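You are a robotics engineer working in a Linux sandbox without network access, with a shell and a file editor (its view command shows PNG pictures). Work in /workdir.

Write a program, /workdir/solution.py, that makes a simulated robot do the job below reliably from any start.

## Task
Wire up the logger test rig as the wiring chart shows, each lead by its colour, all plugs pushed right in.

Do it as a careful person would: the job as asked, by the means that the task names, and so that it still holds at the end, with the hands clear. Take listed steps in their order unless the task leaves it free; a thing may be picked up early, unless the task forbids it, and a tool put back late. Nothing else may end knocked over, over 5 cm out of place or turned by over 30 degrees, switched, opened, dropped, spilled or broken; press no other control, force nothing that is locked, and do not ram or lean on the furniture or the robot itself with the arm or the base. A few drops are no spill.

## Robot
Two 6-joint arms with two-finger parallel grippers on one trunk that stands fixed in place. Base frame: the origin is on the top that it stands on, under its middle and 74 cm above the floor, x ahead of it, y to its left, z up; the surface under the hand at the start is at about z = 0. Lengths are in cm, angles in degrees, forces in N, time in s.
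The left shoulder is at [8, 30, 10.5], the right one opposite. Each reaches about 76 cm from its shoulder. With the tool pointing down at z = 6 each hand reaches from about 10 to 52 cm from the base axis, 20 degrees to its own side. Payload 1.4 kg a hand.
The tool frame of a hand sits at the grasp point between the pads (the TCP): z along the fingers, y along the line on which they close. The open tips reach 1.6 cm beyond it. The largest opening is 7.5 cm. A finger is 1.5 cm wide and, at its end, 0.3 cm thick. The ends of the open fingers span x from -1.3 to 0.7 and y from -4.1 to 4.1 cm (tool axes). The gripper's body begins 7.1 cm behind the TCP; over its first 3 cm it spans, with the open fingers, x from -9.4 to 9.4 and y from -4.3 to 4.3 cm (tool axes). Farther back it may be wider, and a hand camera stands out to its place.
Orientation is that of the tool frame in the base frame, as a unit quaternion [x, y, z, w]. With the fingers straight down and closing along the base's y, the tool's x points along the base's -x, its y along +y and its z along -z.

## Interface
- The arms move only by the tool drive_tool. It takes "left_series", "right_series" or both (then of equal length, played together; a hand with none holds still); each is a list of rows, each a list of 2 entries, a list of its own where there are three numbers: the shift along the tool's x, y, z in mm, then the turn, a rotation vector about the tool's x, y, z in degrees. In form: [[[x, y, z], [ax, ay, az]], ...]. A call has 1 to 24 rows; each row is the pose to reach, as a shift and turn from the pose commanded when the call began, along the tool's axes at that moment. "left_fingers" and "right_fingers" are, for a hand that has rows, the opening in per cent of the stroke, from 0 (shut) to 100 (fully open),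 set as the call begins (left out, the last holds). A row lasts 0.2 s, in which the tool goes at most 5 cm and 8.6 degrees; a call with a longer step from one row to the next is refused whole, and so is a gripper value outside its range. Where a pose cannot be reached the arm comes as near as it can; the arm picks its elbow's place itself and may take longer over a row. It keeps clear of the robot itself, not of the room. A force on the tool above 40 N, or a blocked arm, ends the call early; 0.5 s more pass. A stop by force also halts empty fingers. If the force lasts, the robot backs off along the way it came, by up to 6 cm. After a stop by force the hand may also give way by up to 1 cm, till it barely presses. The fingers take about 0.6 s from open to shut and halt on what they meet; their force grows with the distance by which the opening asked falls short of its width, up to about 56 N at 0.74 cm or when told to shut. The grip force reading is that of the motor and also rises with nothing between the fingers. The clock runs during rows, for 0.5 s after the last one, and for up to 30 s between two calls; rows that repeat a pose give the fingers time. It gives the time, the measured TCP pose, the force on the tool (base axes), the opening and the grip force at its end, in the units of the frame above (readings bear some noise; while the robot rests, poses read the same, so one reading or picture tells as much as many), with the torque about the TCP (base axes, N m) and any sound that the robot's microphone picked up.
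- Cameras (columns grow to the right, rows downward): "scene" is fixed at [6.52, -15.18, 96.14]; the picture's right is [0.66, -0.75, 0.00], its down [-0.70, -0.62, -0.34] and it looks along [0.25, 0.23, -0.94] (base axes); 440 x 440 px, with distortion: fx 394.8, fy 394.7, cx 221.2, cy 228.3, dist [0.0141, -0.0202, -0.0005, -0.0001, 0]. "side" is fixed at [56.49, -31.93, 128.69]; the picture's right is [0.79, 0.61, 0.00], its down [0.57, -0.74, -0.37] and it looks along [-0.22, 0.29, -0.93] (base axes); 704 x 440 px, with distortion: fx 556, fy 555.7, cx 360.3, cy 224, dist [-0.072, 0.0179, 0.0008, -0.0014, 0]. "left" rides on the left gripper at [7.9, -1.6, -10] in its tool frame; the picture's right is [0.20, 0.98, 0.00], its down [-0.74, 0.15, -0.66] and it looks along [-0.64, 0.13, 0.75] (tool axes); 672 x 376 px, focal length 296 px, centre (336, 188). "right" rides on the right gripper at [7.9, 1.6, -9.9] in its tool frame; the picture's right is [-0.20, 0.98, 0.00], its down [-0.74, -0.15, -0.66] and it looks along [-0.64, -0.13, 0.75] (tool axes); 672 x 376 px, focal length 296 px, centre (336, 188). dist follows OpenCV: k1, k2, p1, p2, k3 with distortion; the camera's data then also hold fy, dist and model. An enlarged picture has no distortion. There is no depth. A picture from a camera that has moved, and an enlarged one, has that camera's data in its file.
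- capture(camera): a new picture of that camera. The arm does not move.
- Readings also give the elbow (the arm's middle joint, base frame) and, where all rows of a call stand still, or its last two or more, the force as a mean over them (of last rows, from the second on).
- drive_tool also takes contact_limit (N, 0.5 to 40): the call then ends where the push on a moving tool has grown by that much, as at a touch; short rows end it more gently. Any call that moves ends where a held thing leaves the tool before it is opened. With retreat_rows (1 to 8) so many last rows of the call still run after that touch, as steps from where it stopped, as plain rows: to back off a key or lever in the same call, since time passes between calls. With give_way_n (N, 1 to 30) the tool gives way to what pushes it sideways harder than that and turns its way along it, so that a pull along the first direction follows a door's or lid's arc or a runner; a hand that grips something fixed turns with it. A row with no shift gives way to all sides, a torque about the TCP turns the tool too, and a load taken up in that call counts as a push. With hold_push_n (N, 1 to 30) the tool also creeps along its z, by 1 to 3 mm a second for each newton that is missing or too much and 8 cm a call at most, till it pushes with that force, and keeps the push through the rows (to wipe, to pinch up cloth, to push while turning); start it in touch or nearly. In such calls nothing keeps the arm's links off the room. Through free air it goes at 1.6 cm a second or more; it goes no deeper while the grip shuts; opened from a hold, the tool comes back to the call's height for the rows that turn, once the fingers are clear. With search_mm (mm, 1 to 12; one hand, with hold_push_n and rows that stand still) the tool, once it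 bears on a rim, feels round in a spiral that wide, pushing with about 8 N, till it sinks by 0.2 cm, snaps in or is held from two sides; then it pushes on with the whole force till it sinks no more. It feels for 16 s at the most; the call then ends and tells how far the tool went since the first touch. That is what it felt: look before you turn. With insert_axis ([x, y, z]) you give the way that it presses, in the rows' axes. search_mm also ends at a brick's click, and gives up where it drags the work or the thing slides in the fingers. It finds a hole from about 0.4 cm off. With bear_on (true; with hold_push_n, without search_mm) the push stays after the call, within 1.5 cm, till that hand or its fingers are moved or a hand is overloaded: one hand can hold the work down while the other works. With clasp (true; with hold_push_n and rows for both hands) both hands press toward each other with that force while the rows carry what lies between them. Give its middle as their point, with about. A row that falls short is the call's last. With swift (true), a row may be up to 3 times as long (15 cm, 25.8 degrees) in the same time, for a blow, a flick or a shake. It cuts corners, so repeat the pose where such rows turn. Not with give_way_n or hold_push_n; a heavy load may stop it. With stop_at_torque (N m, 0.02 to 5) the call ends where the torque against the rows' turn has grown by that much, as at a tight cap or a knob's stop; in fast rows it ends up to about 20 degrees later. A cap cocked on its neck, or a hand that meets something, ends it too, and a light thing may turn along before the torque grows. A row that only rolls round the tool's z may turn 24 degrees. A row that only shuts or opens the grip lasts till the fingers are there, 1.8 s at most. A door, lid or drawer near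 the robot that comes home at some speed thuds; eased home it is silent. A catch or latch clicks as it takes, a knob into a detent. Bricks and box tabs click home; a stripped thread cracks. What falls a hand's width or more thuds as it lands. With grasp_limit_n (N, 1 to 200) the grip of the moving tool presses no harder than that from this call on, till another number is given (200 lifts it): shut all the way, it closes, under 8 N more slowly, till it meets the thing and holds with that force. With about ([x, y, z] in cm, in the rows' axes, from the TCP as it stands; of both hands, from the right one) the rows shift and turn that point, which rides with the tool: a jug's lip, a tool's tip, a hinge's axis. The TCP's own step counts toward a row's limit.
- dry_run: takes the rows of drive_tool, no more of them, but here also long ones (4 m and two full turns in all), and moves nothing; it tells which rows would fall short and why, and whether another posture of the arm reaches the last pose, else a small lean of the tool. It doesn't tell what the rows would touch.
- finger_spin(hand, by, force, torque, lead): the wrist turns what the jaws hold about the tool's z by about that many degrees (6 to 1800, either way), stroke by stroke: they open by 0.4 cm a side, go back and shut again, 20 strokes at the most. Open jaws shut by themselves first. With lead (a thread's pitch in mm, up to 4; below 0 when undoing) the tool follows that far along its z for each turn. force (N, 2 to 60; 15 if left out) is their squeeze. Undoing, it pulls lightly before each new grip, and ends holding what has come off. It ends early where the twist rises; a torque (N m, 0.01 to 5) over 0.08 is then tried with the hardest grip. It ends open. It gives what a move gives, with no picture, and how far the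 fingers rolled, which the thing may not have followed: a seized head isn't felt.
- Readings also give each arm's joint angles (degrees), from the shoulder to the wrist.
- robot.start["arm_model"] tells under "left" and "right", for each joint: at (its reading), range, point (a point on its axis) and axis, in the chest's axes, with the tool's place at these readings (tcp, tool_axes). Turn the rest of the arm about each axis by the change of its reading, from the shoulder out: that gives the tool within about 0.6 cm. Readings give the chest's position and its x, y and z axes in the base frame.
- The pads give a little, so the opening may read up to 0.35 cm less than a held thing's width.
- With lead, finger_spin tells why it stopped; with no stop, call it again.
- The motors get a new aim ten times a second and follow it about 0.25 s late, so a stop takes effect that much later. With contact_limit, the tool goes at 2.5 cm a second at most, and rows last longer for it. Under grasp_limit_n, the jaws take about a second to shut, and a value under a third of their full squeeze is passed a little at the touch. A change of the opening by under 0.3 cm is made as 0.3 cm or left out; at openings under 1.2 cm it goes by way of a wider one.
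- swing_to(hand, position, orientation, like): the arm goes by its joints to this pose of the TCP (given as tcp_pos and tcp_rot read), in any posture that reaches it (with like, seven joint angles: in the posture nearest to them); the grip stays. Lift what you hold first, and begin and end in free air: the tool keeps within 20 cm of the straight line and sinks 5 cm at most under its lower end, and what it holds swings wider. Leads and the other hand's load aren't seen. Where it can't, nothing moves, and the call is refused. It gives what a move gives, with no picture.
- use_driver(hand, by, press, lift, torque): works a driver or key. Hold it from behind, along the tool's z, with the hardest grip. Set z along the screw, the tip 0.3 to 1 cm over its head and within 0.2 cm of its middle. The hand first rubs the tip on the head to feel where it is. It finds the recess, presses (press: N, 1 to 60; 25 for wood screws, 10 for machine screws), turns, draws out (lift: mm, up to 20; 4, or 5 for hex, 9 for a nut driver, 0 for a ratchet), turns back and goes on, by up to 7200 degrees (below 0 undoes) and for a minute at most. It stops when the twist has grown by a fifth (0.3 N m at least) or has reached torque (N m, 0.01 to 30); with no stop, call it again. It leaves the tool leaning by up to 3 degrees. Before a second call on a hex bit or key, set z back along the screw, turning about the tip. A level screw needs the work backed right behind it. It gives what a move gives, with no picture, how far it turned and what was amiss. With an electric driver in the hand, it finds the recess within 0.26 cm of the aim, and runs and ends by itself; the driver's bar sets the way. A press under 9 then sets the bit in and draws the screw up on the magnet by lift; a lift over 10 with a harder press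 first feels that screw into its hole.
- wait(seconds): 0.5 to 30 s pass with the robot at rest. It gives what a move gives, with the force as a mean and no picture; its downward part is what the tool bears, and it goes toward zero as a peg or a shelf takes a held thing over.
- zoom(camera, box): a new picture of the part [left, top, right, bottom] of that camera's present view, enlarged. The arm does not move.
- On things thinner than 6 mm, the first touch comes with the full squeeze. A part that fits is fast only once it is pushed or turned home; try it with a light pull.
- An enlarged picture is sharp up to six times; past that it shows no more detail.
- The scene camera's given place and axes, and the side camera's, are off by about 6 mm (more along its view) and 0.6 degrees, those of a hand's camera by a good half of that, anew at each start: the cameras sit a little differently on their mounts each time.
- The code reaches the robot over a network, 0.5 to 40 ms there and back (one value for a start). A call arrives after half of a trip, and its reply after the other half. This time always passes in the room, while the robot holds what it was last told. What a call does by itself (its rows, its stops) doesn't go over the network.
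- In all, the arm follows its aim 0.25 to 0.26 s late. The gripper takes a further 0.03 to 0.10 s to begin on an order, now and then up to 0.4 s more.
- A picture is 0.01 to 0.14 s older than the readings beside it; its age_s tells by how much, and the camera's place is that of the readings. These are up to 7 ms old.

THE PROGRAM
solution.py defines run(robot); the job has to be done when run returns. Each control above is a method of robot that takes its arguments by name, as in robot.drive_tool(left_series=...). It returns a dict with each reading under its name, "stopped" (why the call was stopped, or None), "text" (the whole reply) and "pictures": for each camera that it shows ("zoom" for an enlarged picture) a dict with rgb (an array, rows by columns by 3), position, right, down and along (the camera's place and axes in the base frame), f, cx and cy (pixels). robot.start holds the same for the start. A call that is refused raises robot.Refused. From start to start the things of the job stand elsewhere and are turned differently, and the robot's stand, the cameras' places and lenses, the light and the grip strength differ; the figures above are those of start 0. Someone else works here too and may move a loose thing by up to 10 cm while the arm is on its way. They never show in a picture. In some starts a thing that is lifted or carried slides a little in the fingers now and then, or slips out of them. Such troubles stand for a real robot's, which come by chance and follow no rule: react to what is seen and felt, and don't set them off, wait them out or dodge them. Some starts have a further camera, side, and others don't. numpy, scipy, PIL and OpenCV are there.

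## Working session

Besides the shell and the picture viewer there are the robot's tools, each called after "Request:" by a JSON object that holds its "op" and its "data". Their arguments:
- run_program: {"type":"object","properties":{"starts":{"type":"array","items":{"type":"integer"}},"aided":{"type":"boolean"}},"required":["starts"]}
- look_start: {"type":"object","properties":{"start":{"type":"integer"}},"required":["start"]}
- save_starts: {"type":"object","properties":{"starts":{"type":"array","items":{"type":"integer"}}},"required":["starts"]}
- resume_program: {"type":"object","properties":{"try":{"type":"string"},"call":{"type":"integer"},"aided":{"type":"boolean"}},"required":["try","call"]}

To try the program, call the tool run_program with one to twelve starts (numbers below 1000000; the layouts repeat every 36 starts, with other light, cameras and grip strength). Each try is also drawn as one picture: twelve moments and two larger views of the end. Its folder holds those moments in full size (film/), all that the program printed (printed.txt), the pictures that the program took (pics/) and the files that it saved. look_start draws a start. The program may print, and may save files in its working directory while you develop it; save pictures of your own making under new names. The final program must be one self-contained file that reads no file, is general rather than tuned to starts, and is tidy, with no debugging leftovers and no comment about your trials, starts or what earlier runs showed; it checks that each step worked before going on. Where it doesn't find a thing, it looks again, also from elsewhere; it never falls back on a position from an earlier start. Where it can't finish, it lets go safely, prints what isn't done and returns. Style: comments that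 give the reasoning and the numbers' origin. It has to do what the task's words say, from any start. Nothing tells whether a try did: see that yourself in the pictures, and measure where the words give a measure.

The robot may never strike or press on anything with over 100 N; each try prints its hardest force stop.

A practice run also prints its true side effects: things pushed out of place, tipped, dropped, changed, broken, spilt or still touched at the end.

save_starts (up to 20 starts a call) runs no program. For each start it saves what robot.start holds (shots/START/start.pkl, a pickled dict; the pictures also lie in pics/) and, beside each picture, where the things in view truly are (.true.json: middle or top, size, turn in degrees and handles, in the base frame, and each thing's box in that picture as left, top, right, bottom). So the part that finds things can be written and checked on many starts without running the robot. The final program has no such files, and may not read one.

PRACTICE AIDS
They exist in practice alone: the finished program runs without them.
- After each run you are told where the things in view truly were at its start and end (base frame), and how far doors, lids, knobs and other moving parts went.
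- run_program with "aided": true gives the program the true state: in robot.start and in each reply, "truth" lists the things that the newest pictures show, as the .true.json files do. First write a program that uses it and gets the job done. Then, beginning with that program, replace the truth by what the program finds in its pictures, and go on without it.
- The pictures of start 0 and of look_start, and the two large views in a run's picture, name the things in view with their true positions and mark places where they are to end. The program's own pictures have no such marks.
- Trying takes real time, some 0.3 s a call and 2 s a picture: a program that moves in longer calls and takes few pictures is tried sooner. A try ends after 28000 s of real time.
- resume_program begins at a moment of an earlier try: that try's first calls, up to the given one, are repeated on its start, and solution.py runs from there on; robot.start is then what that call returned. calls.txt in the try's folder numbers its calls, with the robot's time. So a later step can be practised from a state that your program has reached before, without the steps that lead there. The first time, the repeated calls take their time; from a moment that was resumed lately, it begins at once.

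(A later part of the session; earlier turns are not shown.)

```bash
cd /workdir/dev && cat p4_see.py
```

```text
# ---------------------------------------------------------------------------------------------
# Seeing leads and plugs
# ---------------------------------------------------------------------------------------------

# A plug's frame: x along the pin, origin in the front face of its six-sided body, which lies on a
# flat at roll 0. Behind the body a cone narrows to the cable.
BODY_LENGTH, BODY_CORNER, BODY_FLAT = 2.55, 0.693, 0.6
CONE_LENGTH, CONE_WIDE, CONE_NARROW = 0.89, 0.40, 0.28
PIN_LENGTH, PIN_RADIUS, CABLE_RADIUS = 1.35, 0.17, 0.2
SEATED = 1.27       # depth of the pin's tip when the plug's body meets the socket

# A finger in the tool's frame, from its tip to its root, as (z, x of its front edge, thickness).
# Its pad is flat and its rear edge straight. Measured in pictures from the other hand's camera.
FINGER = np.array([[1.57, -0.45, 0.3], [0, -1.9, 0.65], [-2, -3.7, 1.1], [-4, -5.9, 1.9],
                   [-5.3, -9.4, 2.5], [-8, -9.4, 2.8]])
FINGER_REAR = 0.75

# Each paint as a stretch in the plane of log(red / green) and log(blue / green), from its glossy to
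# its matt look. The bench's wood is the origin, which takes out the camera's colour cast.
PAINTS = {'wood': ((0.0, 0.05), (0.05, -0.15)), 'grey': ((-0.06, 0.24), (-0.28, 0.38)),
          'red': ((0.35, 0.27), (1.4, 0.0)), 'orange': ((0.24, -0.1), (0.62, -1.4)),
          'yellow': ((-0.06, -0.45), (0.0, -2.0)), 'green': ((-0.6, -0.05), (-1.4, -0.5)),
          'blue': ((-0.5, 0.68), (-1.0, 1.2))}


def bench_points(view, height, step=1):
    """Where the rays through the picture's pixels meet a level plane."""
    rows, columns = view.rgb.shape[:2]
    rays = view.rays(np.stack(np.meshgrid(np.arange(0, columns, step), np.arange(0, rows, step)), axis=-1))
    return view.T[:3, 3] + rays * ((height - view.T[2, 3]) / np.minimum(rays[..., 2:], -1e-3))


def outline(view, shapes, margin=0):
    """Mask of convex shapes, each given by points in the rig's frame, grown by `margin` pixels."""
    mask = np.zeros(view.rgb.shape[:2], np.uint8)
    for points in shapes:
        hull = cv2.convexHull(np.clip(view.project(points), -1e5, 1e5).astype(np.float32))
        cv2.fillConvexPoly(mask, np.round(hull * 16).astype(np.int32), 1, shift=4)
    return cv2.dilate(mask, np.ones((2 * margin + 1,) * 2)) > 0


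def finger_shapes(tool, opening):
    """Both fingers as convex pieces."""
    cuts = [[[x, y + opening / 2, z] for x in (front, FINGER_REAR) for y in (0, thickness)]
            for z, front, thickness in FINGER]
    return [apply(tool, np.array(a + b) * [1, side, 1]) for a, b in zip(cuts, cuts[1:]) for side in (1, -1)]


def behind_fingers(view, points):
    """Whether a finger is in the way from the camera to each point."""
    camera = view.arm.camera_on_tool
    local = apply(camera @ inv(view.T), points)
    rays = camera[:3, 3] - local
    x, y, z = (local[:, None] + rays[:, None] * np.arange(0.005, 0.6, 0.005)[:, None]).transpose(2, 0, 1)
    depth, front, thickness = FINGER[::-1].T
    within = (z < depth[-1]) & (x < FINGER_REAR) & (x > np.interp(z, depth, front))
    beside = np.abs(y) - view.opening / 2
    return (within & (beside > 0) & (beside < np.interp(z, depth, thickness))).any(axis=1)


def blind(view):
    """The part of a picture in which the hand, the rig or a plug in it hides the bench."""
    shapes = finger_shapes(view.T @ inv(view.arm.camera_on_tool), view.opening)
    # The rig goes in as short lengths, since parts of it may lie behind the camera.
    (front, right, _), (back, left, top) = RIG_BOX + [[-0.5, -0.5, 0], [0, 0.5, 0]]
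    cuts = np.linspace(right, left, 15)
    lengths = [np.array(list(itertools.product((front, back), ends, (0, top)))) for ends in zip(cuts, cuts[1:])]
    lengths += [shape for socket in view.filled for shape in plug_shapes(in_socket(socket))[:2]]
    shapes += [corners for corners in lengths if apply(inv(view.T), corners)[:, 2].min() > 0.5]
    return outline(view, shapes, int(view.f / 130))


def wood_colour(view):
    """Mean look of the bench before the rig, or None if the picture shows too little of it."""
    points = bench_points(view, 0, 4)
    bare = (np.abs(points[..., :2] - [-13, 5]) < [13, 33]).all(axis=-1) & ~blind(view)[::4, ::4]
    return np.median(view.rgb[::4, ::4][bare], axis=0) if bare.mean() > 0.1 else None


def paint_shares(rgb, wood):
    """For each lead's colour, and for the wood, how surely each pixel shows it (0 to 1)."""
    logs = np.log(cv2.GaussianBlur(rgb.astype(np.float32), (0, 0), 0.7) / np.float32(wood) + 0.03)
    chroma = (logs[..., 0] - logs[..., 1]) + 1j * (logs[..., 2] - logs[..., 1])
    weights = {}
    for name, (glossy, matt) in PAINTS.items():
        glossy, run = complex(*glossy), complex(*matt) - complex(*glossy)
        distance = np.abs(chroma - glossy - run * np.clip(((chroma - glossy) / run).real, 0, 1))
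        weights[name] = np.exp(-distance / 0.04)
    # Below a third of the wood's brightness, a weak tint is grain or stray light on something black.
    light = logs.mean(axis=-1)
    weights['grey'] += np.exp(-np.maximum(light + 1.25, 0) / 0.06 - np.maximum(np.abs(chroma) - 0.35, 0) / 0.04)
    total = sum(weights.values()) + 1e-30
    shares = {name: weight / total for name, weight in weights.items()}
    grey = shares.pop('grey')
    # White in the shade and black in a gleam are both about as bright as the wood.
    shares['white'] = grey * np.clip((light + 0.65) / 0.3, 0, 1)
    shares['black'] = grey * np.clip((0.35 - light) / 0.3, 0, 1)
    return shares


def plug_shapes(T, cable=1.0):
    """A plug's body, its cone, the start of its cable and its pin, as convex pieces."""
    angles = np.radians(np.arange(6) * 60)
    ring = np.c_[np.zeros(6), np.cos(angles), np.sin(angles)]
    end = BODY_LENGTH + CONE_LENGTH
    pieces = [((0, BODY_CORNER), (BODY_LENGTH, BODY_CORNER)), ((BODY_LENGTH, CONE_WIDE), (end, CONE_NARROW)),
              ((end, CABLE_RADIUS), (end + cable, CABLE_RADIUS)), ((0, PIN_RADIUS), (-PIN_LENGTH, PIN_RADIUS))]
    return [apply(T, np.vstack([ring * radius - [back, 0, 0] for back, radius in piece])) for piece in pieces]


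def lying(middle, yaw):
    """Pose of a plug that lies flat on the bench."""
    return pose([middle[0], middle[1], BODY_FLAT], rot([0, 0, yaw])) @ pose([BODY_LENGTH / 2, 0, 0])


def mouth(socket):
    return np.array([0, SOCKETS[socket], SOCKET_Z])


def in_socket(socket, depth=SEATED):
    """Pose of a plug with the tip of its pin this deep in a socket."""
    return pose(mouth(socket) + [depth - PIN_LENGTH, 0, 0])


def middle_of(plug):
    return apply(plug, [-BODY_LENGTH / 2, 0, 0])


def apart(plug, other):
    return np.linalg.norm(middle_of(plug) - middle_of(other))


def times_at(plug, others):
    """How many of some poses are this plug's, to within its own width."""
    return sum(apart(plug, other) < 1.2 for other in others)


def match_outline(view, share, guesses, reach):
    """Slides the outline of each guessed plug over the picture, `reach` cm at most.

    The score is the share of the colour inside the outline less that in a band round it.
    Gives the best score, its guess, and the shift in pixels.
    """
    middle = middle_of(guesses[0])
    scale = view.f / apply(inv(view.T), middle)[2] / 12        # pixels to a cell; a cell is 1/12 cm
    half, slide = 42, int(reach * 12)
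    centre = view.project(middle)
    warp = np.c_[scale * np.eye(2), centre - scale * (half + slide)]
    smooth = cv2.GaussianBlur(share, (0, 0), scale / 2) if scale > 1.5 else share
    patch = cv2.warpAffine(smooth, warp, (2 * (half + slide) + 1,) * 2, flags=cv2.INTER_LINEAR | cv2.WARP_INVERSE_MAP)
    best = (-1, None, None)
    for guess in guesses:
        body, tail = np.zeros((2, 2 * half + 1, 2 * half + 1), np.uint8)
        for mask, points in zip((body, tail, tail), plug_shapes(guess)):
            hull = cv2.convexHull(((view.project(points) - centre) / scale + half).astype(np.float32))
            cv2.fillConvexPoly(mask, np.round(hull * 16).astype(np.int32), 1, shift=4)
        inside = body | tail
        band = cv2.dilate(body, np.ones((9, 9))) & ~cv2.dilate(inside, np.ones((3, 3))) & 1
        tail &= ~body
        pattern = 0.8 * body / max(body.sum(), 1) + 0.2 * tail / max(tail.sum(), 1) - band / max(band.sum(), 1)
        _, score, _, at = cv2.minMaxLoc(cv2.matchTemplate(patch, pattern.astype(np.float32), cv2.TM_CCORR))
        if score > best[0]:
            best = (score, guess, (np.array(at) - slide) * scale)
    return best


def thickness_of(mask):
    return cv2.distanceTransform(mask.astype(np.uint8), cv2.DIST_L2, 5)


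def spot_plugs(view, colours, least=0.55):
    """Plugs of these colours that lie on the bench: [(score, colour, pose)], the best first."""
    points = bench_points(view, BODY_FLAT)
    per_cm = view.f / apply(inv(view.T), points)[..., 2]
    distance = np.linalg.norm(points - view.T[:3, 3], axis=-1)
    # Left out: far or grazing parts of the view, and whatever is over 4 cm wide, like circuit boards.
    bulky = thickness_of((view.shares['wood'] < 0.5) & ~view.blind) > 2 * per_cm
    usable = (distance < min(50, 3 * view.T[2, 3])) & (thickness_of(~bulky) > 2.5 * per_cm)
    if {'black', 'white'} & set(colours):
        rivals = sorted({*colours, 'black', 'white'})       # a black plug gleams, so these two compete
    else:
        rivals = colours
    found = []
    for colour in rivals:
        share = np.where(view.blind, 0, view.shares[colour]).astype(np.float32)
        thickness = usable * thickness_of(share > 0.5) / per_cm     # a plug is thrice as thick as a cable
        for _ in range(8):
            at = np.unravel_index(thickness.argmax(), thickness.shape)
            if thickness[at] < 0.3:
                break
            seed, yaws = points[at], np.arange(-180, 180, 15)
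            for reach in (1.2, 0.4):
                thickness[(np.abs(points[..., 0] - seed[0]) < 1) & (np.abs(points[..., 1] - seed[1]) < 1)] = 0
                score, guess, shift = match_outline(view, share, [lying(seed, yaw) for yaw in yaws], reach)
                ray = view.rays(view.project(seed) + shift)
                seed = view.T[:3, 3] + ray * (BODY_FLAT - view.T[2, 3]) / ray[2]
                yaws = heading(guess) + np.arange(-9, 10, 3)
                if score < least - 0.15:
                    break
            if score > least:
                found.append((score, colour, lying(seed, heading(guess))))
    found.sort(key=lambda item: -item[0])
    return [item for k, item in enumerate(found)
            if item[1] in colours and all(apart(item[2], other[2]) > 1.1 for other in found[:k])]


def plug_edges(camera):
    """Points on a plug's edges that face a camera (given in the plug's frame), and the edges' directions."""
    angles = np.radians(np.arange(7) * 60)
    front = np.c_[np.zeros(7), np.cos(angles), np.sin(angles)] * BODY_CORNER
    rear = front - [BODY_LENGTH, 0, 0]
    normals = (front[:-1] + front[1:]) / 2
    facing = ((camera - normals) * normals).sum(axis=1) > 0.4
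    edges = []
    for k in range(6):
        if facing[k] or facing[k - 1]:
            edges.append((front[k], rear[k], 10))
        if facing[k] or camera[0] > 0:
            edges.append((front[k], front[k + 1], 5))
        if facing[k] or camera[0] < -BODY_LENGTH:
            edges.append((rear[k], rear[k + 1], 5))
    across = np.cross([1, 0, 0], camera)
    across /= np.linalg.norm(across)
    for side in (across, -across):
        edges.append((side * CONE_WIDE - [BODY_LENGTH, 0, 0], side * CONE_NARROW - [BODY_LENGTH + CONE_LENGTH, 0, 0], 5))
        edges.append((side * PIN_RADIUS + [0.3, 0, 0], side * PIN_RADIUS + [PIN_LENGTH - PIN_RADIUS, 0, 0], 4))
    points = np.vstack([a + np.outer((np.arange(n) + 1) / (n + 1), b - a) for a, b, n in edges])
    directions = np.vstack([np.tile((b - a) / np.linalg.norm(b - a), (n, 1)) for a, b, n in edges])
    # The plug hides a point if the ray from it to the camera passes through cable, cone or body.
    rays = (camera - points) / np.linalg.norm(camera - points, axis=1, keepdims=True)
    way = points[:, None] + rays[:, None] * np.arange(0.15, 3, 0.1)[:, None]
    radius = np.interp(-way[..., 0] - BODY_LENGTH, [-BODY_LENGTH, 0, 0.01, CONE_LENGTH, CONE_LENGTH + 0.01],
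                       [0.58, 0.58, CONE_WIDE - 0.04, CONE_NARROW - 0.04, CABLE_RADIUS], left=0)
    seen = (np.hypot(way[..., 1], way[..., 2]) > radius).all(axis=1)
    return points[seen], directions[seen]


def edge_profiles(view, points, directions, reach):
    """How sharply the picture changes across each expected edge, up to `reach` pixels to either side.

    Gives the offsets in pixels, the sharpness at each, and the edges' normals in the picture.
    """
    pixels = view.project(points)
    along = view.project(points + 0.01 * directions) - pixels
    along /= np.linalg.norm(along, axis=1, keepdims=True) + 1e-9
    normals = along @ [[0, 1], [-1, 0]]
    offsets = np.arange(-reach - 0.5, reach + 1, 0.5)
    grid = (pixels[:, None, None] + offsets[:, None, None] * normals[:, None, None]
            + np.linspace(-1, 1, 5)[:, None] * view.f / 400 * along[:, None, None]).astype(np.float32)
    lines = cv2.remap(view.tones, grid.reshape(len(points), -1, 2), None, cv2.INTER_LINEAR,
                      borderMode=cv2.BORDER_REPLICATE).reshape(*grid.shape[:3], 3).mean(axis=2)
    return offsets[1:-1], np.linalg.norm(lines[:, 2:] - lines[:, :-2], axis=-1), normals


def pull_of_edges(offsets, sharpness, expected, spread):
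    """Where each edge lies, taken as the sharpness near where it is expected, and how strong it is there."""
    peaks = np.maximum(sharpness - ndimage.uniform_filter1d(sharpness, 15, axis=1), 0)
    peaks = np.minimum(peaks.max(axis=1, keepdims=True), 0.25) * peaks / (peaks.max(axis=1, keepdims=True) + 1e-6)
    weights = np.sqrt(peaks + 1e-9) * (peaks > 0.02) * np.exp(-0.5 * ((offsets - expected[:, None]) / spread) ** 2)
    total = weights.sum(axis=1) + 1e-9
    return weights @ offsets / total, total


def edge_terms(view, plug, axes, width):
    """For the edges of a plug that a view shows: how they move with the plug, and their profiles."""
    points, directions = plug_edges(apply(inv(plug), view.T[:3, 3]))
    points, directions = apply(plug, points), directions @ plug[:3, :3].T
    seen = view.inside(view.project(points), 3) & ~behind_fingers(view, points)
    if seen.sum() < 20:
        return None
    points, directions = points[seen], directions[seen]
    offsets, sharpness, normals = edge_profiles(view, points, directions, 3 * width + 4)
    motions = np.concatenate([np.broadcast_to(axes, (len(points), 3, 3)),
                              np.radians(np.cross(axes, points[:, None] - middle_of(plug)))], axis=1)
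    return np.einsum('np,npk,njk->nj', normals, view.slopes(points), motions), offsets, sharpness, width


def fit_plug(views, guess, spread, start=0.15):
    """Draws a plug's model onto the edges in some pictures.

    `spread` is the doubt in the guess, as shifts (cm) and turns (degrees) about the plug's middle;
    edges pull from `start` cm off at first. Gives the pose, and how well the edges agree (0 to 1).
    """
    middle = pose([-BODY_LENGTH / 2, 0, 0])
    prior, change, plug = np.diag(np.asarray(spread, float) ** -2), np.zeros(6), guess
    firsts = [max(start * view.f / np.linalg.norm(guess[:3, 3] - view.T[:3, 3]), 1.5) for view in views]
    for widths in np.geomspace(firsts, 1.2, 5):
        terms = [edge_terms(view, plug, guess[:3, :3].T, width) for view, width in zip(views, widths)]
        if not any(terms):
            return guess, 0.0
        step = np.zeros(6)
        for _ in range(6):
            H, g, strengths = prior, -prior @ change, []
            for J, offsets, sharpness, width in filter(None, terms):
                found, strength = pull_of_edges(offsets, sharpness, J @ step, width)
                weighted = J.T * strength / (strength + 0.3) / width ** 2
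                H, g, strengths = H + weighted @ J, g + weighted @ found, np.r_[strengths, strength]
            step = np.linalg.solve(H, g)
        change = change + step
        plug = guess @ middle @ nudge(change) @ inv(middle)
    return plug, float(np.mean(np.minimum(strengths / 1.5, 1)))


def best_fit(views, guesses, spread):
    """Fits a plug from one guess after the other, till the edges agree as they do only for the truth."""
    best = guesses[0], 0.0
    for guess in guesses:
        best = max(best, fit_plug(views, guess, spread), key=lambda fit: fit[1])
        if best[1] > 0.85:
            break
    return best


def sample(view, image, points):
    """An image's values where a view shows these points; 0 outside it."""
    pixels = view.project(points).astype(np.float32)
    return cv2.remap(image.astype(np.float32), pixels.reshape(1, -1, 2), None, cv2.INTER_LINEAR).reshape(pixels.shape[:-1])


def colour_share(view, colour, plug, backs=(0.2, BODY_LENGTH - 0.2), radius=0.4):
    """The share of a colour on what a view shows of a plug's body, or of another stretch of its axis."""
    across = np.cross(plug[:3, 0], view.T[:3, 3] - plug[:3, 3])
    axis = apply(plug, np.outer(np.linspace(*backs, 8), [-1, 0, 0]))
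    points = np.vstack([axis + across / np.linalg.norm(across) * aside for aside in (-radius, 0, radius)])
    points = points[~behind_fingers(view, points)]
    return float(sample(view, view.shares[colour], points).mean()) if len(points) else 0.0


def cable_share(view, colour, plug):
    """The same behind the plug's cone. The cable tells a plug from a spacer or a part of a circuit board."""
    return colour_share(view, colour, plug, (3.4, 4.6), 0.08)


def surroundings(view, plug):
    """The share of bare wood in a band 1 cm wide round a plug."""
    per_cm = view.f / np.linalg.norm(plug[:3, 3] - view.T[:3, 3])
    near, far = (outline(view, plug_shapes(plug), int(margin * per_cm)) for margin in (0.25, 1.0))
    band = far & ~near & ~view.blind
    return view.shares['wood'][band].mean() if band.any() else 0.0


def lying_plugs(view, colour):
    """What may be loose plugs of one colour: [(merit, pose)]. One in full view has a merit over 1.2."""
    found = []
    for score, _, guess in spot_plugs(view, [colour], 0.42):
        plug, edges = fit_plug([view], guess, [0.3, 0.3, 0.03, 10, 1, 6])
        if view.inside(view.project(apply(plug, [[-3.5, 0, 0], [0.5, 0, 0]]))).all():
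            merit = 0.5 * score + 0.7 * edges + 0.2 * surroundings(view, plug) + 0.25 * cable_share(view, colour, plug)
            found.append((merit, plug))
    return found


def distinct(sightings):
    """The best sighting of each plug, the best first."""
    ranked = sorted(sightings, key=lambda sighting: -sighting[0])
    return [(merit, plug) for k, (merit, plug) in enumerate(ranked)
            if all(apart(plug, other) > 1.1 for _, other in ranked[:k])]


def locate(views, colour, near):
    """The pose of the plug that several views show near a guess, and how well its edges agree.

    It may rest on a cable, so each sighting is tried at several heights along its ray.
    """
    fits = []
    for view in views:
        seen = [plug for _, _, plug in spot_plugs(view, [colour], 0.4) if apart(plug, near) < 2.5]
        if not seen:
            continue
        flat, camera = min(seen, key=lambda plug: apart(plug, near)), view.T[:3, 3]
        fits.append(fit_plug(views, flat, [0.3, 0.3, 0.03, 10, 1, 6]))
        if fits[-1][1] > 0.8:
            break
        ray = (camera - middle_of(flat)) / (camera[2] - BODY_FLAT)
        raised = [pose(middle_of(flat) + ray * height, rot([0, 0, heading(flat) + turn]) @ rot([0, pitch, 0]))
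                  @ pose([BODY_LENGTH / 2, 0, 0]) for height in np.arange(0.2, 5, 0.3)
                  for pitch in (-30, -15, 0, 15, 30, 45) for turn in (-12, 0, 12)]
        raised.sort(key=lambda plug: -sum(colour_share(other, colour, plug) for other in views))
        plug, edges = best_fit(views, raised[:6], [0.3, 0.3, 0.3, 30, 10, 8])
        fits.append((plug, edges - 0.05))       # with more freedom anything fits a little better
    return max(fits, key=lambda fit: fit[1], default=(near, 0.0))


def cable_points(views, plug):
    """Points on the leads round a loose plug, and the colour of each.

    A point counts if two views show the same colour there and none shows bare bench. The plug itself
    is left out; it hides what lies before and behind it, as the hand and the rig do.
    """
    level = np.arange(-11, 11, 0.2)
    points = np.stack(np.meshgrid(level, level, np.arange(0.2, 7.5, 0.2)), -1).reshape(-1, 3) + middle_of(plug) * [1, 1, 0]
    votes = np.zeros((len(points), len(CHART)), np.int8)
    for view in views:
        per_cm = view.f / np.linalg.norm(plug[:3, 3] - view.T[:3, 3])
        known = ~view.blind & ~outline(view, plug_shapes(plug, 0), int(0.15 * per_cm))
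        bare = known & (thickness_of(view.shares['wood'] > 0.4) > 0.1 * per_cm)
        labels = np.select([bare, known & (view.shares['wood'] < 0.4)],
                           [-2, np.argmax([view.shares[colour] for colour in CHART], axis=0)], -1)
        pixels = np.round(view.project(points)).astype(int)
        seen = np.full(len(points), -1)
        inside = view.inside(pixels)
        seen[inside] = labels[pixels[inside, 1], pixels[inside, 0]]
        votes += seen[:, None] == np.arange(len(CHART))
        points, votes = points[seen > -2], votes[seen > -2]
    solid = votes.max(axis=1) > 1
    return points[solid], np.array(list(CHART))[votes[solid].argmax(axis=1)]
```

```bash
cd /workdir/dev && cat p3_rig.py rec.py mk.sh nt.sh L.py lg.py t_cl.py t_ord.py
```

```text
# ---------------------------------------------------------------------------------------------
# Finding the rig, and the arms' errors with it
# ---------------------------------------------------------------------------------------------

FRONT_SCALE = 16        # px per cm at which the rig's front is searched


def ring_pattern(levels, radius, blur):
    """A round pattern whose brightness is given as (out to this radius, level) pairs."""
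    half = int(radius * FRONT_SCALE)
    fine = (np.arange(-4 * half - 2, 4 * half + 2) + 0.5) / (4 * FRONT_SCALE)
    distance = np.hypot(*np.meshgrid(fine, fine))
    pattern = np.select([distance < reach for reach, _ in levels], [level for _, level in levels])
    pattern = cv2.resize(pattern.astype(np.float32), (2 * half + 1,) * 2, interpolation=cv2.INTER_AREA)
    return cv2.GaussianBlur(pattern, (0, 0), blur * FRONT_SCALE)


def socket_pattern(on_white, blur, size=1.0):
    """A black disc of radius 0.78 with a bright rim, and a bright ring round the 0.22 hole."""
    levels = [(0.22, 0.1), (0.30, 0.6), (0.78, 0.0), (0.87, 0.8), (9, 0.9 if on_white else 0.2)]
    return ring_pattern([(reach * size, level) for reach, level in levels], 1.15 * size, blur)


def front_picture(view, origin, height):
    """Grey picture of an upright plane 90 cm wide from its top left corner, and a pixel's place."""
    across, down = np.array([0, -1, 0]) / FRONT_SCALE, np.array([0, 0, -1]) / FRONT_SCALE
    grey = cv2.cvtColor(view.rgb, cv2.COLOR_RGB2GRAY).astype(np.float32)
    # Smoothed to the search's own scale, so that thin rings do not fall between its pixels.
    nearest = abs(origin[0] - view.T[0, 3]) + 3
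    grey = cv2.GaussianBlur(grey, (0, 0), max(0.3, 0.4 * view.f / nearest / FRONT_SCALE))
    flat = view.flatten(grey, origin, across, down, (90 * FRONT_SCALE, int(height * FRONT_SCALE)))
    return flat, lambda column, row: origin + column * across + row * down


def peak(scores, row, column):
    """Place of a maximum to a fraction of a pixel, from a parabola through its neighbours."""
    def vertex(a, b, c):
        return 0.5 * (a - c) / min(a - 2 * b + c, -1e-6)
    return column + vertex(*scores[row, column - 1:column + 2]), row + vertex(*scores[row - 1:row + 2, column])


def socket_candidates(view):
    """Pixels that look like sockets on an upright front somewhere ahead of the robot."""
    # Any plane will do: a wrong one only changes the sockets' size.
    flat, place = front_picture(view, np.array([view.T[0, 3] + 25, view.T[1, 3] + 45, 16]), 26)
    best = np.zeros(flat.shape, np.float32)
    for size, on_white in itertools.product((0.65, 0.75, 0.87, 1.0, 1.15, 1.32, 1.52), (False, True)):
        pattern = socket_pattern(on_white, 0.06, size)
        half = len(pattern) // 2
        scores = cv2.matchTemplate(flat, pattern, cv2.TM_CCOEFF_NORMED)
        best = np.maximum(best, np.pad(scores, half))
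    dark = cv2.erode(flat, np.ones((13, 13))) < 0.45 * np.median(view.rgb)     # not the wood's grain
    rows, columns = np.nonzero((best == ndimage.maximum_filter(best, 21)) & (best > 0.6) & dark)
    pixels = view.project(np.array([place(c, r) for r, c in zip(rows, columns)]).reshape(-1, 3))
    return pixels[view.inside(pixels, 5)]


def match_row(view):
    """Names the sockets in a picture by their uneven spacing; gives [(index, pixel)].

    Rays through sockets, cut at the sockets' height, give the row as seen from above, but for a
    distortion that comes of the camera's unknown error. So the row is grown from two neighbours,
    each further socket being expected from the last few.
    """
    pixels = socket_candidates(view)
    rays = view.rays(pixels)
    pixels, rays = pixels[rays[:, 2] < -0.1], rays[rays[:, 2] < -0.1]
    spots = (view.T[:3, 3] + rays * ((SOCKET_Z - view.T[2, 3]) / rays[:, 2:])) @ [1, 1j, 0]
    row = LANDMARKS[:len(SOCKETS), 1]
    guesses = []
    for a, b in itertools.permutations(range(len(spots)), 2):
        span = (spots[a] - spots[b]) / 3.4j
        if not 0.7 < abs(span) < 1.4 or abs(np.angle(span, deg=True)) > 25:
            continue
        for first in np.flatnonzero(np.diff(row) > -4):
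            hits = {first: a, first + 1: b}
            for index in sorted(set(range(len(row))) - set(hits), key=lambda i: abs(i - first - 0.5)):
                near, *_, far = sorted(hits, key=lambda i: abs(i - index))[:3]
                share = (row[index] - row[near]) / (row[near] - row[far])
                gaps = np.abs(spots[hits[near]] + share * (spots[hits[near]] - spots[hits[far]]) - spots)
                if gaps.min() < min(0.2 + 0.05 * abs(row[index] - row[near]), 0.7):
                    hits[index] = gaps.argmin()
            guesses.append(set(hits.items()))
    best = max(guesses, key=len, default=set())
    rival = max((len(guess) for guess in guesses if not guess & best), default=0)
    return [(index, pixels[k]) for index, k in best] if len(best) >= max(8, rival + 2) else []


def find_landmarks(view, within):
    """Sockets and screws no farther than `within` from where they are expected: [(index, pixel)]."""
    top = SOCKET_Z + 3.5
    flat, place = front_picture(view, np.array([0, 45, top]), top + 2)
    found = []
    for index, mark in enumerate(LANDMARKS):
        ray = mark - view.T[:3, 3]
        distance = np.linalg.norm(ray)
        if ray[0] / distance < 0.45 or not view.inside(view.project(mark), 1.2 * view.f / distance):
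            continue
        blur = max(0.04, 0.6 * distance / view.f)       # the lens spreads a point over about a pixel
        if index < len(SOCKETS):
            if list(SOCKETS)[index] in view.filled:
                continue
            pattern, least = socket_pattern(index < 2, blur), 0.72
        else:
            pattern, least = ring_pattern([(0.24, 1.0), (9, 0.0)], 0.45, blur), 0.8
        half = len(pattern) // 2
        reach = half + int(within * FRONT_SCALE) + 1
        column, row = round((45 - mark[1]) * FRONT_SCALE), round((top - mark[2]) * FRONT_SCALE)
        scores = cv2.matchTemplate(flat[row - reach:row + reach + 1, column - reach:column + reach + 1],
                                   pattern, cv2.TM_CCOEFF_NORMED)
        r, c = np.unravel_index(scores.argmax(), scores.shape)
        if scores[r, c] > least and 0 < min(r, c) and max(r, c) < len(scores) - 1:
            c, r = peak(scores, r, c)
            found.append((index, view.project(place(column - reach + half + c, row - reach + half + r))))
    return found


class Calibration:
    """Fits one arm's errors, and with them its place before the rig, to all landmarks it has seen."""
    # Each picture is off a little on its own (degrees at each joint): play, and the readings' rounding.
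    PLAY = np.array([0.08, 0.03, 0.03, 0.06, 0.06, 0.06])

    def __init__(self, arm):
        self.arm = arm
        self.sightings = []

    def linearise(self, view, found):
        """Pixel residuals of a view's landmarks, and their slopes by the arm's errors."""
        arm = self.arm
        view.T, base = arm.camera_of(view), arm.base
        marks = LANDMARKS[[index for index, _ in found]]
        _, axes, points = arm.chain(arm.true_joints(view.joints, view.lash))

        def turns(axes, points):
            return np.radians(np.cross(axes[None], marks[:, None] - points))

        def shifts(axes):
            return np.broadcast_to(axes, (len(marks), 3, 3))

        joints = turns(axes @ base[:3, :3].T, apply(base, points))
        camera = view.T[:3, :3].T
        motions = np.concatenate([shifts(np.eye(3)), turns(np.eye(3), base[:3, 3]), joints,
                                  joints[:, 1:4] * arm.gravity(view.joints)[:, None],
                                  shifts(camera), turns(camera, view.T[:3, 3])], axis=1)
        slopes = -view.slopes(marks) @ motions.transpose(0, 2, 1)
        return (view.project(marks) - [pixel for _, pixel in found]).ravel(), slopes.reshape(2 * len(marks), -1)

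    def weights(self, view, residuals, slopes, noise):
        """Inverse covariance of a view's residuals: pixel noise plus play, outliers counting less."""
        play = slopes[:, Arm.OFFSETS] * self.PLAY
        spread = np.full(len(residuals), noise * np.sqrt(view.f / 296))
        for _ in range(3):
            W = np.linalg.inv(np.diag(spread ** 2) + play @ play.T)
            own = np.linalg.norm((spread ** 2 * (W @ residuals)).reshape(-1, 2), axis=1).repeat(2)
            spread = np.maximum(spread, own / 1.5)
        return W

    def fit(self, sightings, noises):
        """One Gauss-Newton step for each pixel noise given: a large one first keeps the steps tame."""
        arm = self.arm
        for noise in noises:
            H = np.diag(Arm.SPREAD ** -2.0)
            g = H @ (arm.errors - Arm.USUAL)
            for view, found in sightings:
                residuals, slopes = self.linearise(view, found)
                weighted = slopes.T @ self.weights(view, residuals, slopes, noise)
                H, g = H + weighted @ slopes, g + weighted @ residuals
            arm.errors = arm.errors - np.linalg.solve(H, g)

    def place(self, view, found):
        """Sets the view's pose, with the share of its residuals that is the play's."""
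        arm = self.arm
        residuals, slopes = self.linearise(view, found)
        weights = self.weights(view, residuals, slopes, 0.15)
        view.play = -self.PLAY ** 2 * (slopes[:, Arm.OFFSETS].T @ weights @ residuals)
        joints = arm.true_joints(view.joints, view.lash)
        view.T = arm.base @ arm.chain(joints + view.play)[0] @ inv(arm.base @ arm.chain(joints)[0]) @ view.T

    def add(self, view, within):
        """Takes in a view's landmarks, if it shows any. The first view needs no guess of the rig's place."""
        if not self.sightings:
            row = match_row(view)
            if not row:
                return False
            self.fit([(view, row)], (100, 100, 100, 2, 2, 2))
            view.T, within = self.arm.camera_of(view), 0.8
        found = find_landmarks(view, within)
        if len(found) < (3 if len(self.sightings) < 6 else 1):
            return False
        self.sightings.append((view, found))
        self.fit(self.sightings, (3, 0.15, 0.15) if len(self.sightings) < 8 else (0.15,))
        self.place(view, found)
        return True


# ---- development only: records every call
np.set_printoptions(precision=2,suppress=True,linewidth=170)
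_NOTES=[]; _LINES=[]
def note(*a,view=None,plug=None):
    n=len(_REC.log); _LINES.append('%d '%n+' '.join('%.2f'%x if isinstance(x,float) else str(x) for x in a))
    for v in ([] if view is None else view if isinstance(view,list) else [view]): _NOTES.append((v.n,a[0],v.T,plug))
class _Rec:
    def __init__(s, robot):
        s._r, s.start, s.Refused, s.log, s.views = robot, robot.start, robot.Refused, [], []
    def __getattr__(s, name):
        def call(**kw):
            try:
                r = getattr(s._r, name)(**kw)
            except s.Refused as e:
                s.log.append((name, kw, 'refused: %s' % e)); raise
            q=dict(r); q['pictures']={c:dict(p,rgb=cv2.imencode('.png',np.ascontiguousarray(p['rgb']))[1]) for c,p in r.get('pictures',{}).items()}
            s.log.append((name, kw, q))
            return r
        return call
_run = run
_VS={}; _vinit=View.__init__
def _v(self,picture,arm):
    _vinit(self,picture,arm); self.n=len(_REC.log); _VS[len(_REC.log)]=dict(T=self.T,hand=arm.name,wood=arm.wood,errors=arm.errors,lash=arm.lash,joints=arm.joints,opening=arm.opening,filled=set(arm.filled))
View.__init__=_v
def run(robot):
    import pickle, traceback
    rec = _Rec(robot)
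    globals()['_REC'] = rec
    try:
        _run(rec)
    except Exception:
        print(traceback.format_exc()[-900:])
    finally:
        pickle.dump(dict(start=robot.start, log=rec.log, notes=_NOTES, views=_VS), open('log.pkl', 'wb'))
        open('notes.txt','w').write('\n'.join(_LINES)+'\n')
#!/bin/bash
cd /workdir/dev; ./build.sh p1_base.py p2_arm.py p3_rig.py p4_see.py p5_grip.py p6_job.py rec.py; python3 -m pyflakes ../solution.py 2>/dev/null; python3 -c "import ast;ast.parse(open('/workdir/solution.py').read())"
#!/bin/bash
# nt.sh RUN [grep pattern]
grep -E "${2:-TROUBLE|order|round|plan|aside|lag|study}" ../runs/$1/notes.txt | sed -e 's/  */ /g; s/\[ /[/g; s/ \]/]/g' | cut -c1-${3:-120}
# dev: loads a run; R.view(n) gives the View of call n
import pickle,sys,time,types,glob
exec(''.join(open(f).read() for f in('p1_base.py','p2_arm.py','p3_rig.py','p4_see.py','p5_grip.py')))
np.set_printoptions(precision=2,suppress=True,linewidth=170)
from mont import mont
class Run:
    def __init__(s,name):
        s.dir=sorted(glob.glob(f'../runs/{name}'))[-1]; s.D=pickle.load(open(s.dir+'/log.pkl','rb')); s.rb=types.SimpleNamespace(start=s.D['start']); s.notes=s.D['notes']; s.calls=sorted(k for k in s.D['views'] if k)
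    def view(s,n):
        d=s.D['views'][n]; a=Arm(s.rb,d['hand'],d.get('filled',set())); a.errors,a.lash,a.joints,a.opening,a.wood=d['errors'],d['lash'],d['joints'],d['opening'],d['wood']
        p=list(s.D['log'][n-1][2]['pictures'].values())[0]; return View(dict(p,rgb=cv2.imdecode(p['rgb'],1)),a)
    def picture(s,n,dots=True):
        v=s.view(n); im=v.rgb[...,::-1].copy()
        for m,tag,T,p in s.notes:
            if m==n and p is not None and dots:
                for u in v.project(apply(p,plug_edges(apply(inv(p),T[:3,3]))[0]),T): cv2.circle(im,(int(u[0]*16),int(u[1]*16)),22,(255,0,255),-1,cv2.LINE_AA,4)
        return im
BGR=dict(red=(0,0,255),black=(0,0,0),blue=(255,0,0),yellow=(0,255,255),green=(0,200,0),orange=(0,128,255),white=(255,255,255),wood=(110,130,140))
def paint(v):
    im=sum(v.shares[c][...,None]*np.array(b) for c,b in BGR.items()); im[v.blind]=im[v.blind]*.5+(100,0,100); return np.clip(im,0,255).astype(np.uint8)
if __name__=='__main__':
    R=Run(sys.argv[1]); a=sys.argv[4]
    if ':' in a: lo,hi=map(int,a.split(':')); N=[n for n in R.calls if lo<=n<=hi]
    elif a[0].isalpha(): N=[n for n,t,_,_ in R.notes if t==a]
    else: N=[min(R.calls,key=lambda c:abs(c-int(x))) for x in a.split(',')]
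    if len(sys.argv)>5: N=N[slice(*[int(x) if x else None for x in sys.argv[5].split(':')])]
    mont([R.picture(n) for n in N],int(sys.argv[2]),'v/a.png',float(sys.argv[3]),N)
import pickle,sys,re
D=pickle.load(open(f'../runs/{sys.argv[1]}/log.pkl','rb')); lo,hi=(int(v) for v in sys.argv[2:4])
for i,(n,kw,r) in enumerate(D['log'],1):
    if not lo<=i<=hi: continue
    if not isinstance(r,dict): print(i,n,r); continue
    h='right' if 'right_series' in kw or kw.get('hand')=='right' or kw.get('camera')=='right' else 'left'
    rest=[l for l in r['text'].split('\n') if not re.match(r'(left|right)_|chest|time_s|(left|right) joints allow',l)]
    if n in('zoom','capture'): print(i,n,kw); continue
    print(i,n,h,len(kw.get(h+'_series',[])),{k:v for k,v in kw.items() if 'series' not in k and n!='swing_to'},r.get('time_s'),r.get(h+'_tcp_pos'),'w',r.get(h+'_width'),'F',r.get(h+'_mean force',r.get(h+'_force')),r.get(h+'_joint angles') if len(sys.argv)>4 else '',r['stopped'] or '',rest or '')
from L import *
R=Run(sys.argv[1]); ims=[]
for end in map(int,sys.argv[2].split(',')):
    N=[n for n,t,_,_ in R.notes if t=='study' and end-16<n<=end]; plug=[p for n,t,_,p in R.notes if n==end and t=='study'][0]
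    V=[R.view(n-int(sys.argv[3])) for n in N]
    if len(V)>3: V=V[1:4]
    t=time.time(); P,C=cable_points(V,plug); print(end,len(V),len(P),'%.2f'%(time.time()-t))
    m=middle_of(plug); im=np.full((330,480,3),(110,130,140),np.uint8)
    for p,c in sorted(zip(P,C),key=lambda q:q[0][2]):
        u=(int(165+15*(p[1]-m[1])),int(165+15*(p[0]-m[0]))); cv2.circle(im,u,1,BGR[c],-1); cv2.circle(im,(int(345+15*p[2]),u[1]),1,BGR[c],-1)
    a,b=[(int(165+15*(p[1]-m[1])),int(165+15*(p[0]-m[0]))) for p in apply(plug,[[0,0,0],[-2.55,0,0]])]; cv2.line(im,a,b,(255,0,255),8); cv2.line(im,(345,0),(345,330),(0,0,0))
    ims+=[cv2.resize(V[0].rgb[...,::-1],(480,268)),im]
mont(ims,4,'v/a.png',0.8)
from L import *
def note(*a,**k): pass
P0={'red': [[-8.0, 22.0], [-8.0, 18.0]], 'black': [[-4.0, 6.0], [-4.0, 2.0]], 'blue': [[-5.0, 28.0], [-5.0, 32.0]], 'yellow': [[-7.0, 14.0], [-8.0, 11.0]], 'green': [[-6.0, -22.0], [-7.0, -26.0]], 'orange': [[-8.0, -3.0], [-7.0, -7.0]], 'white': [[-5.0, -12.0], [-7.0, -16.0]]}
P17={'red': [[-10.0, 25.0], [-10.0, 22.0]], 'black': [[-9.0, 6.0], [-9.0, 9.0]], 'blue': [[7.0, 38.0], [7.0, 34.0]], 'yellow': [[-5.0, 17.0], [-5.0, 13.0]], 'green': [[-8.0, -20.0], [-6.0, -24.0]], 'orange': [[-5.0, -4.0], [-5.0, -0.0]], 'white': [[-5.0, -13.0], [-6.0, -9.0]]}
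for P in (P0,P17):
    st=frozenset(Site(c,x,y,0) for c,v in P.items() for x,y in v),frozenset(); tot=0
    while st[0]:
        t=time.time(); site,so=next_move(*st)[0]
        c,_,_,st=[o for o in outcomes(*st) if o[1]==site and o[2]==so][0]; tot+=c
        print('%s%.0f>%.0f(%.1f,t%.0f)'%(site.colour[:3],site.y,SOCKETS[so],c,time.time()-t),end=' ')
    print(tot)
print(len(GRIPS))
```

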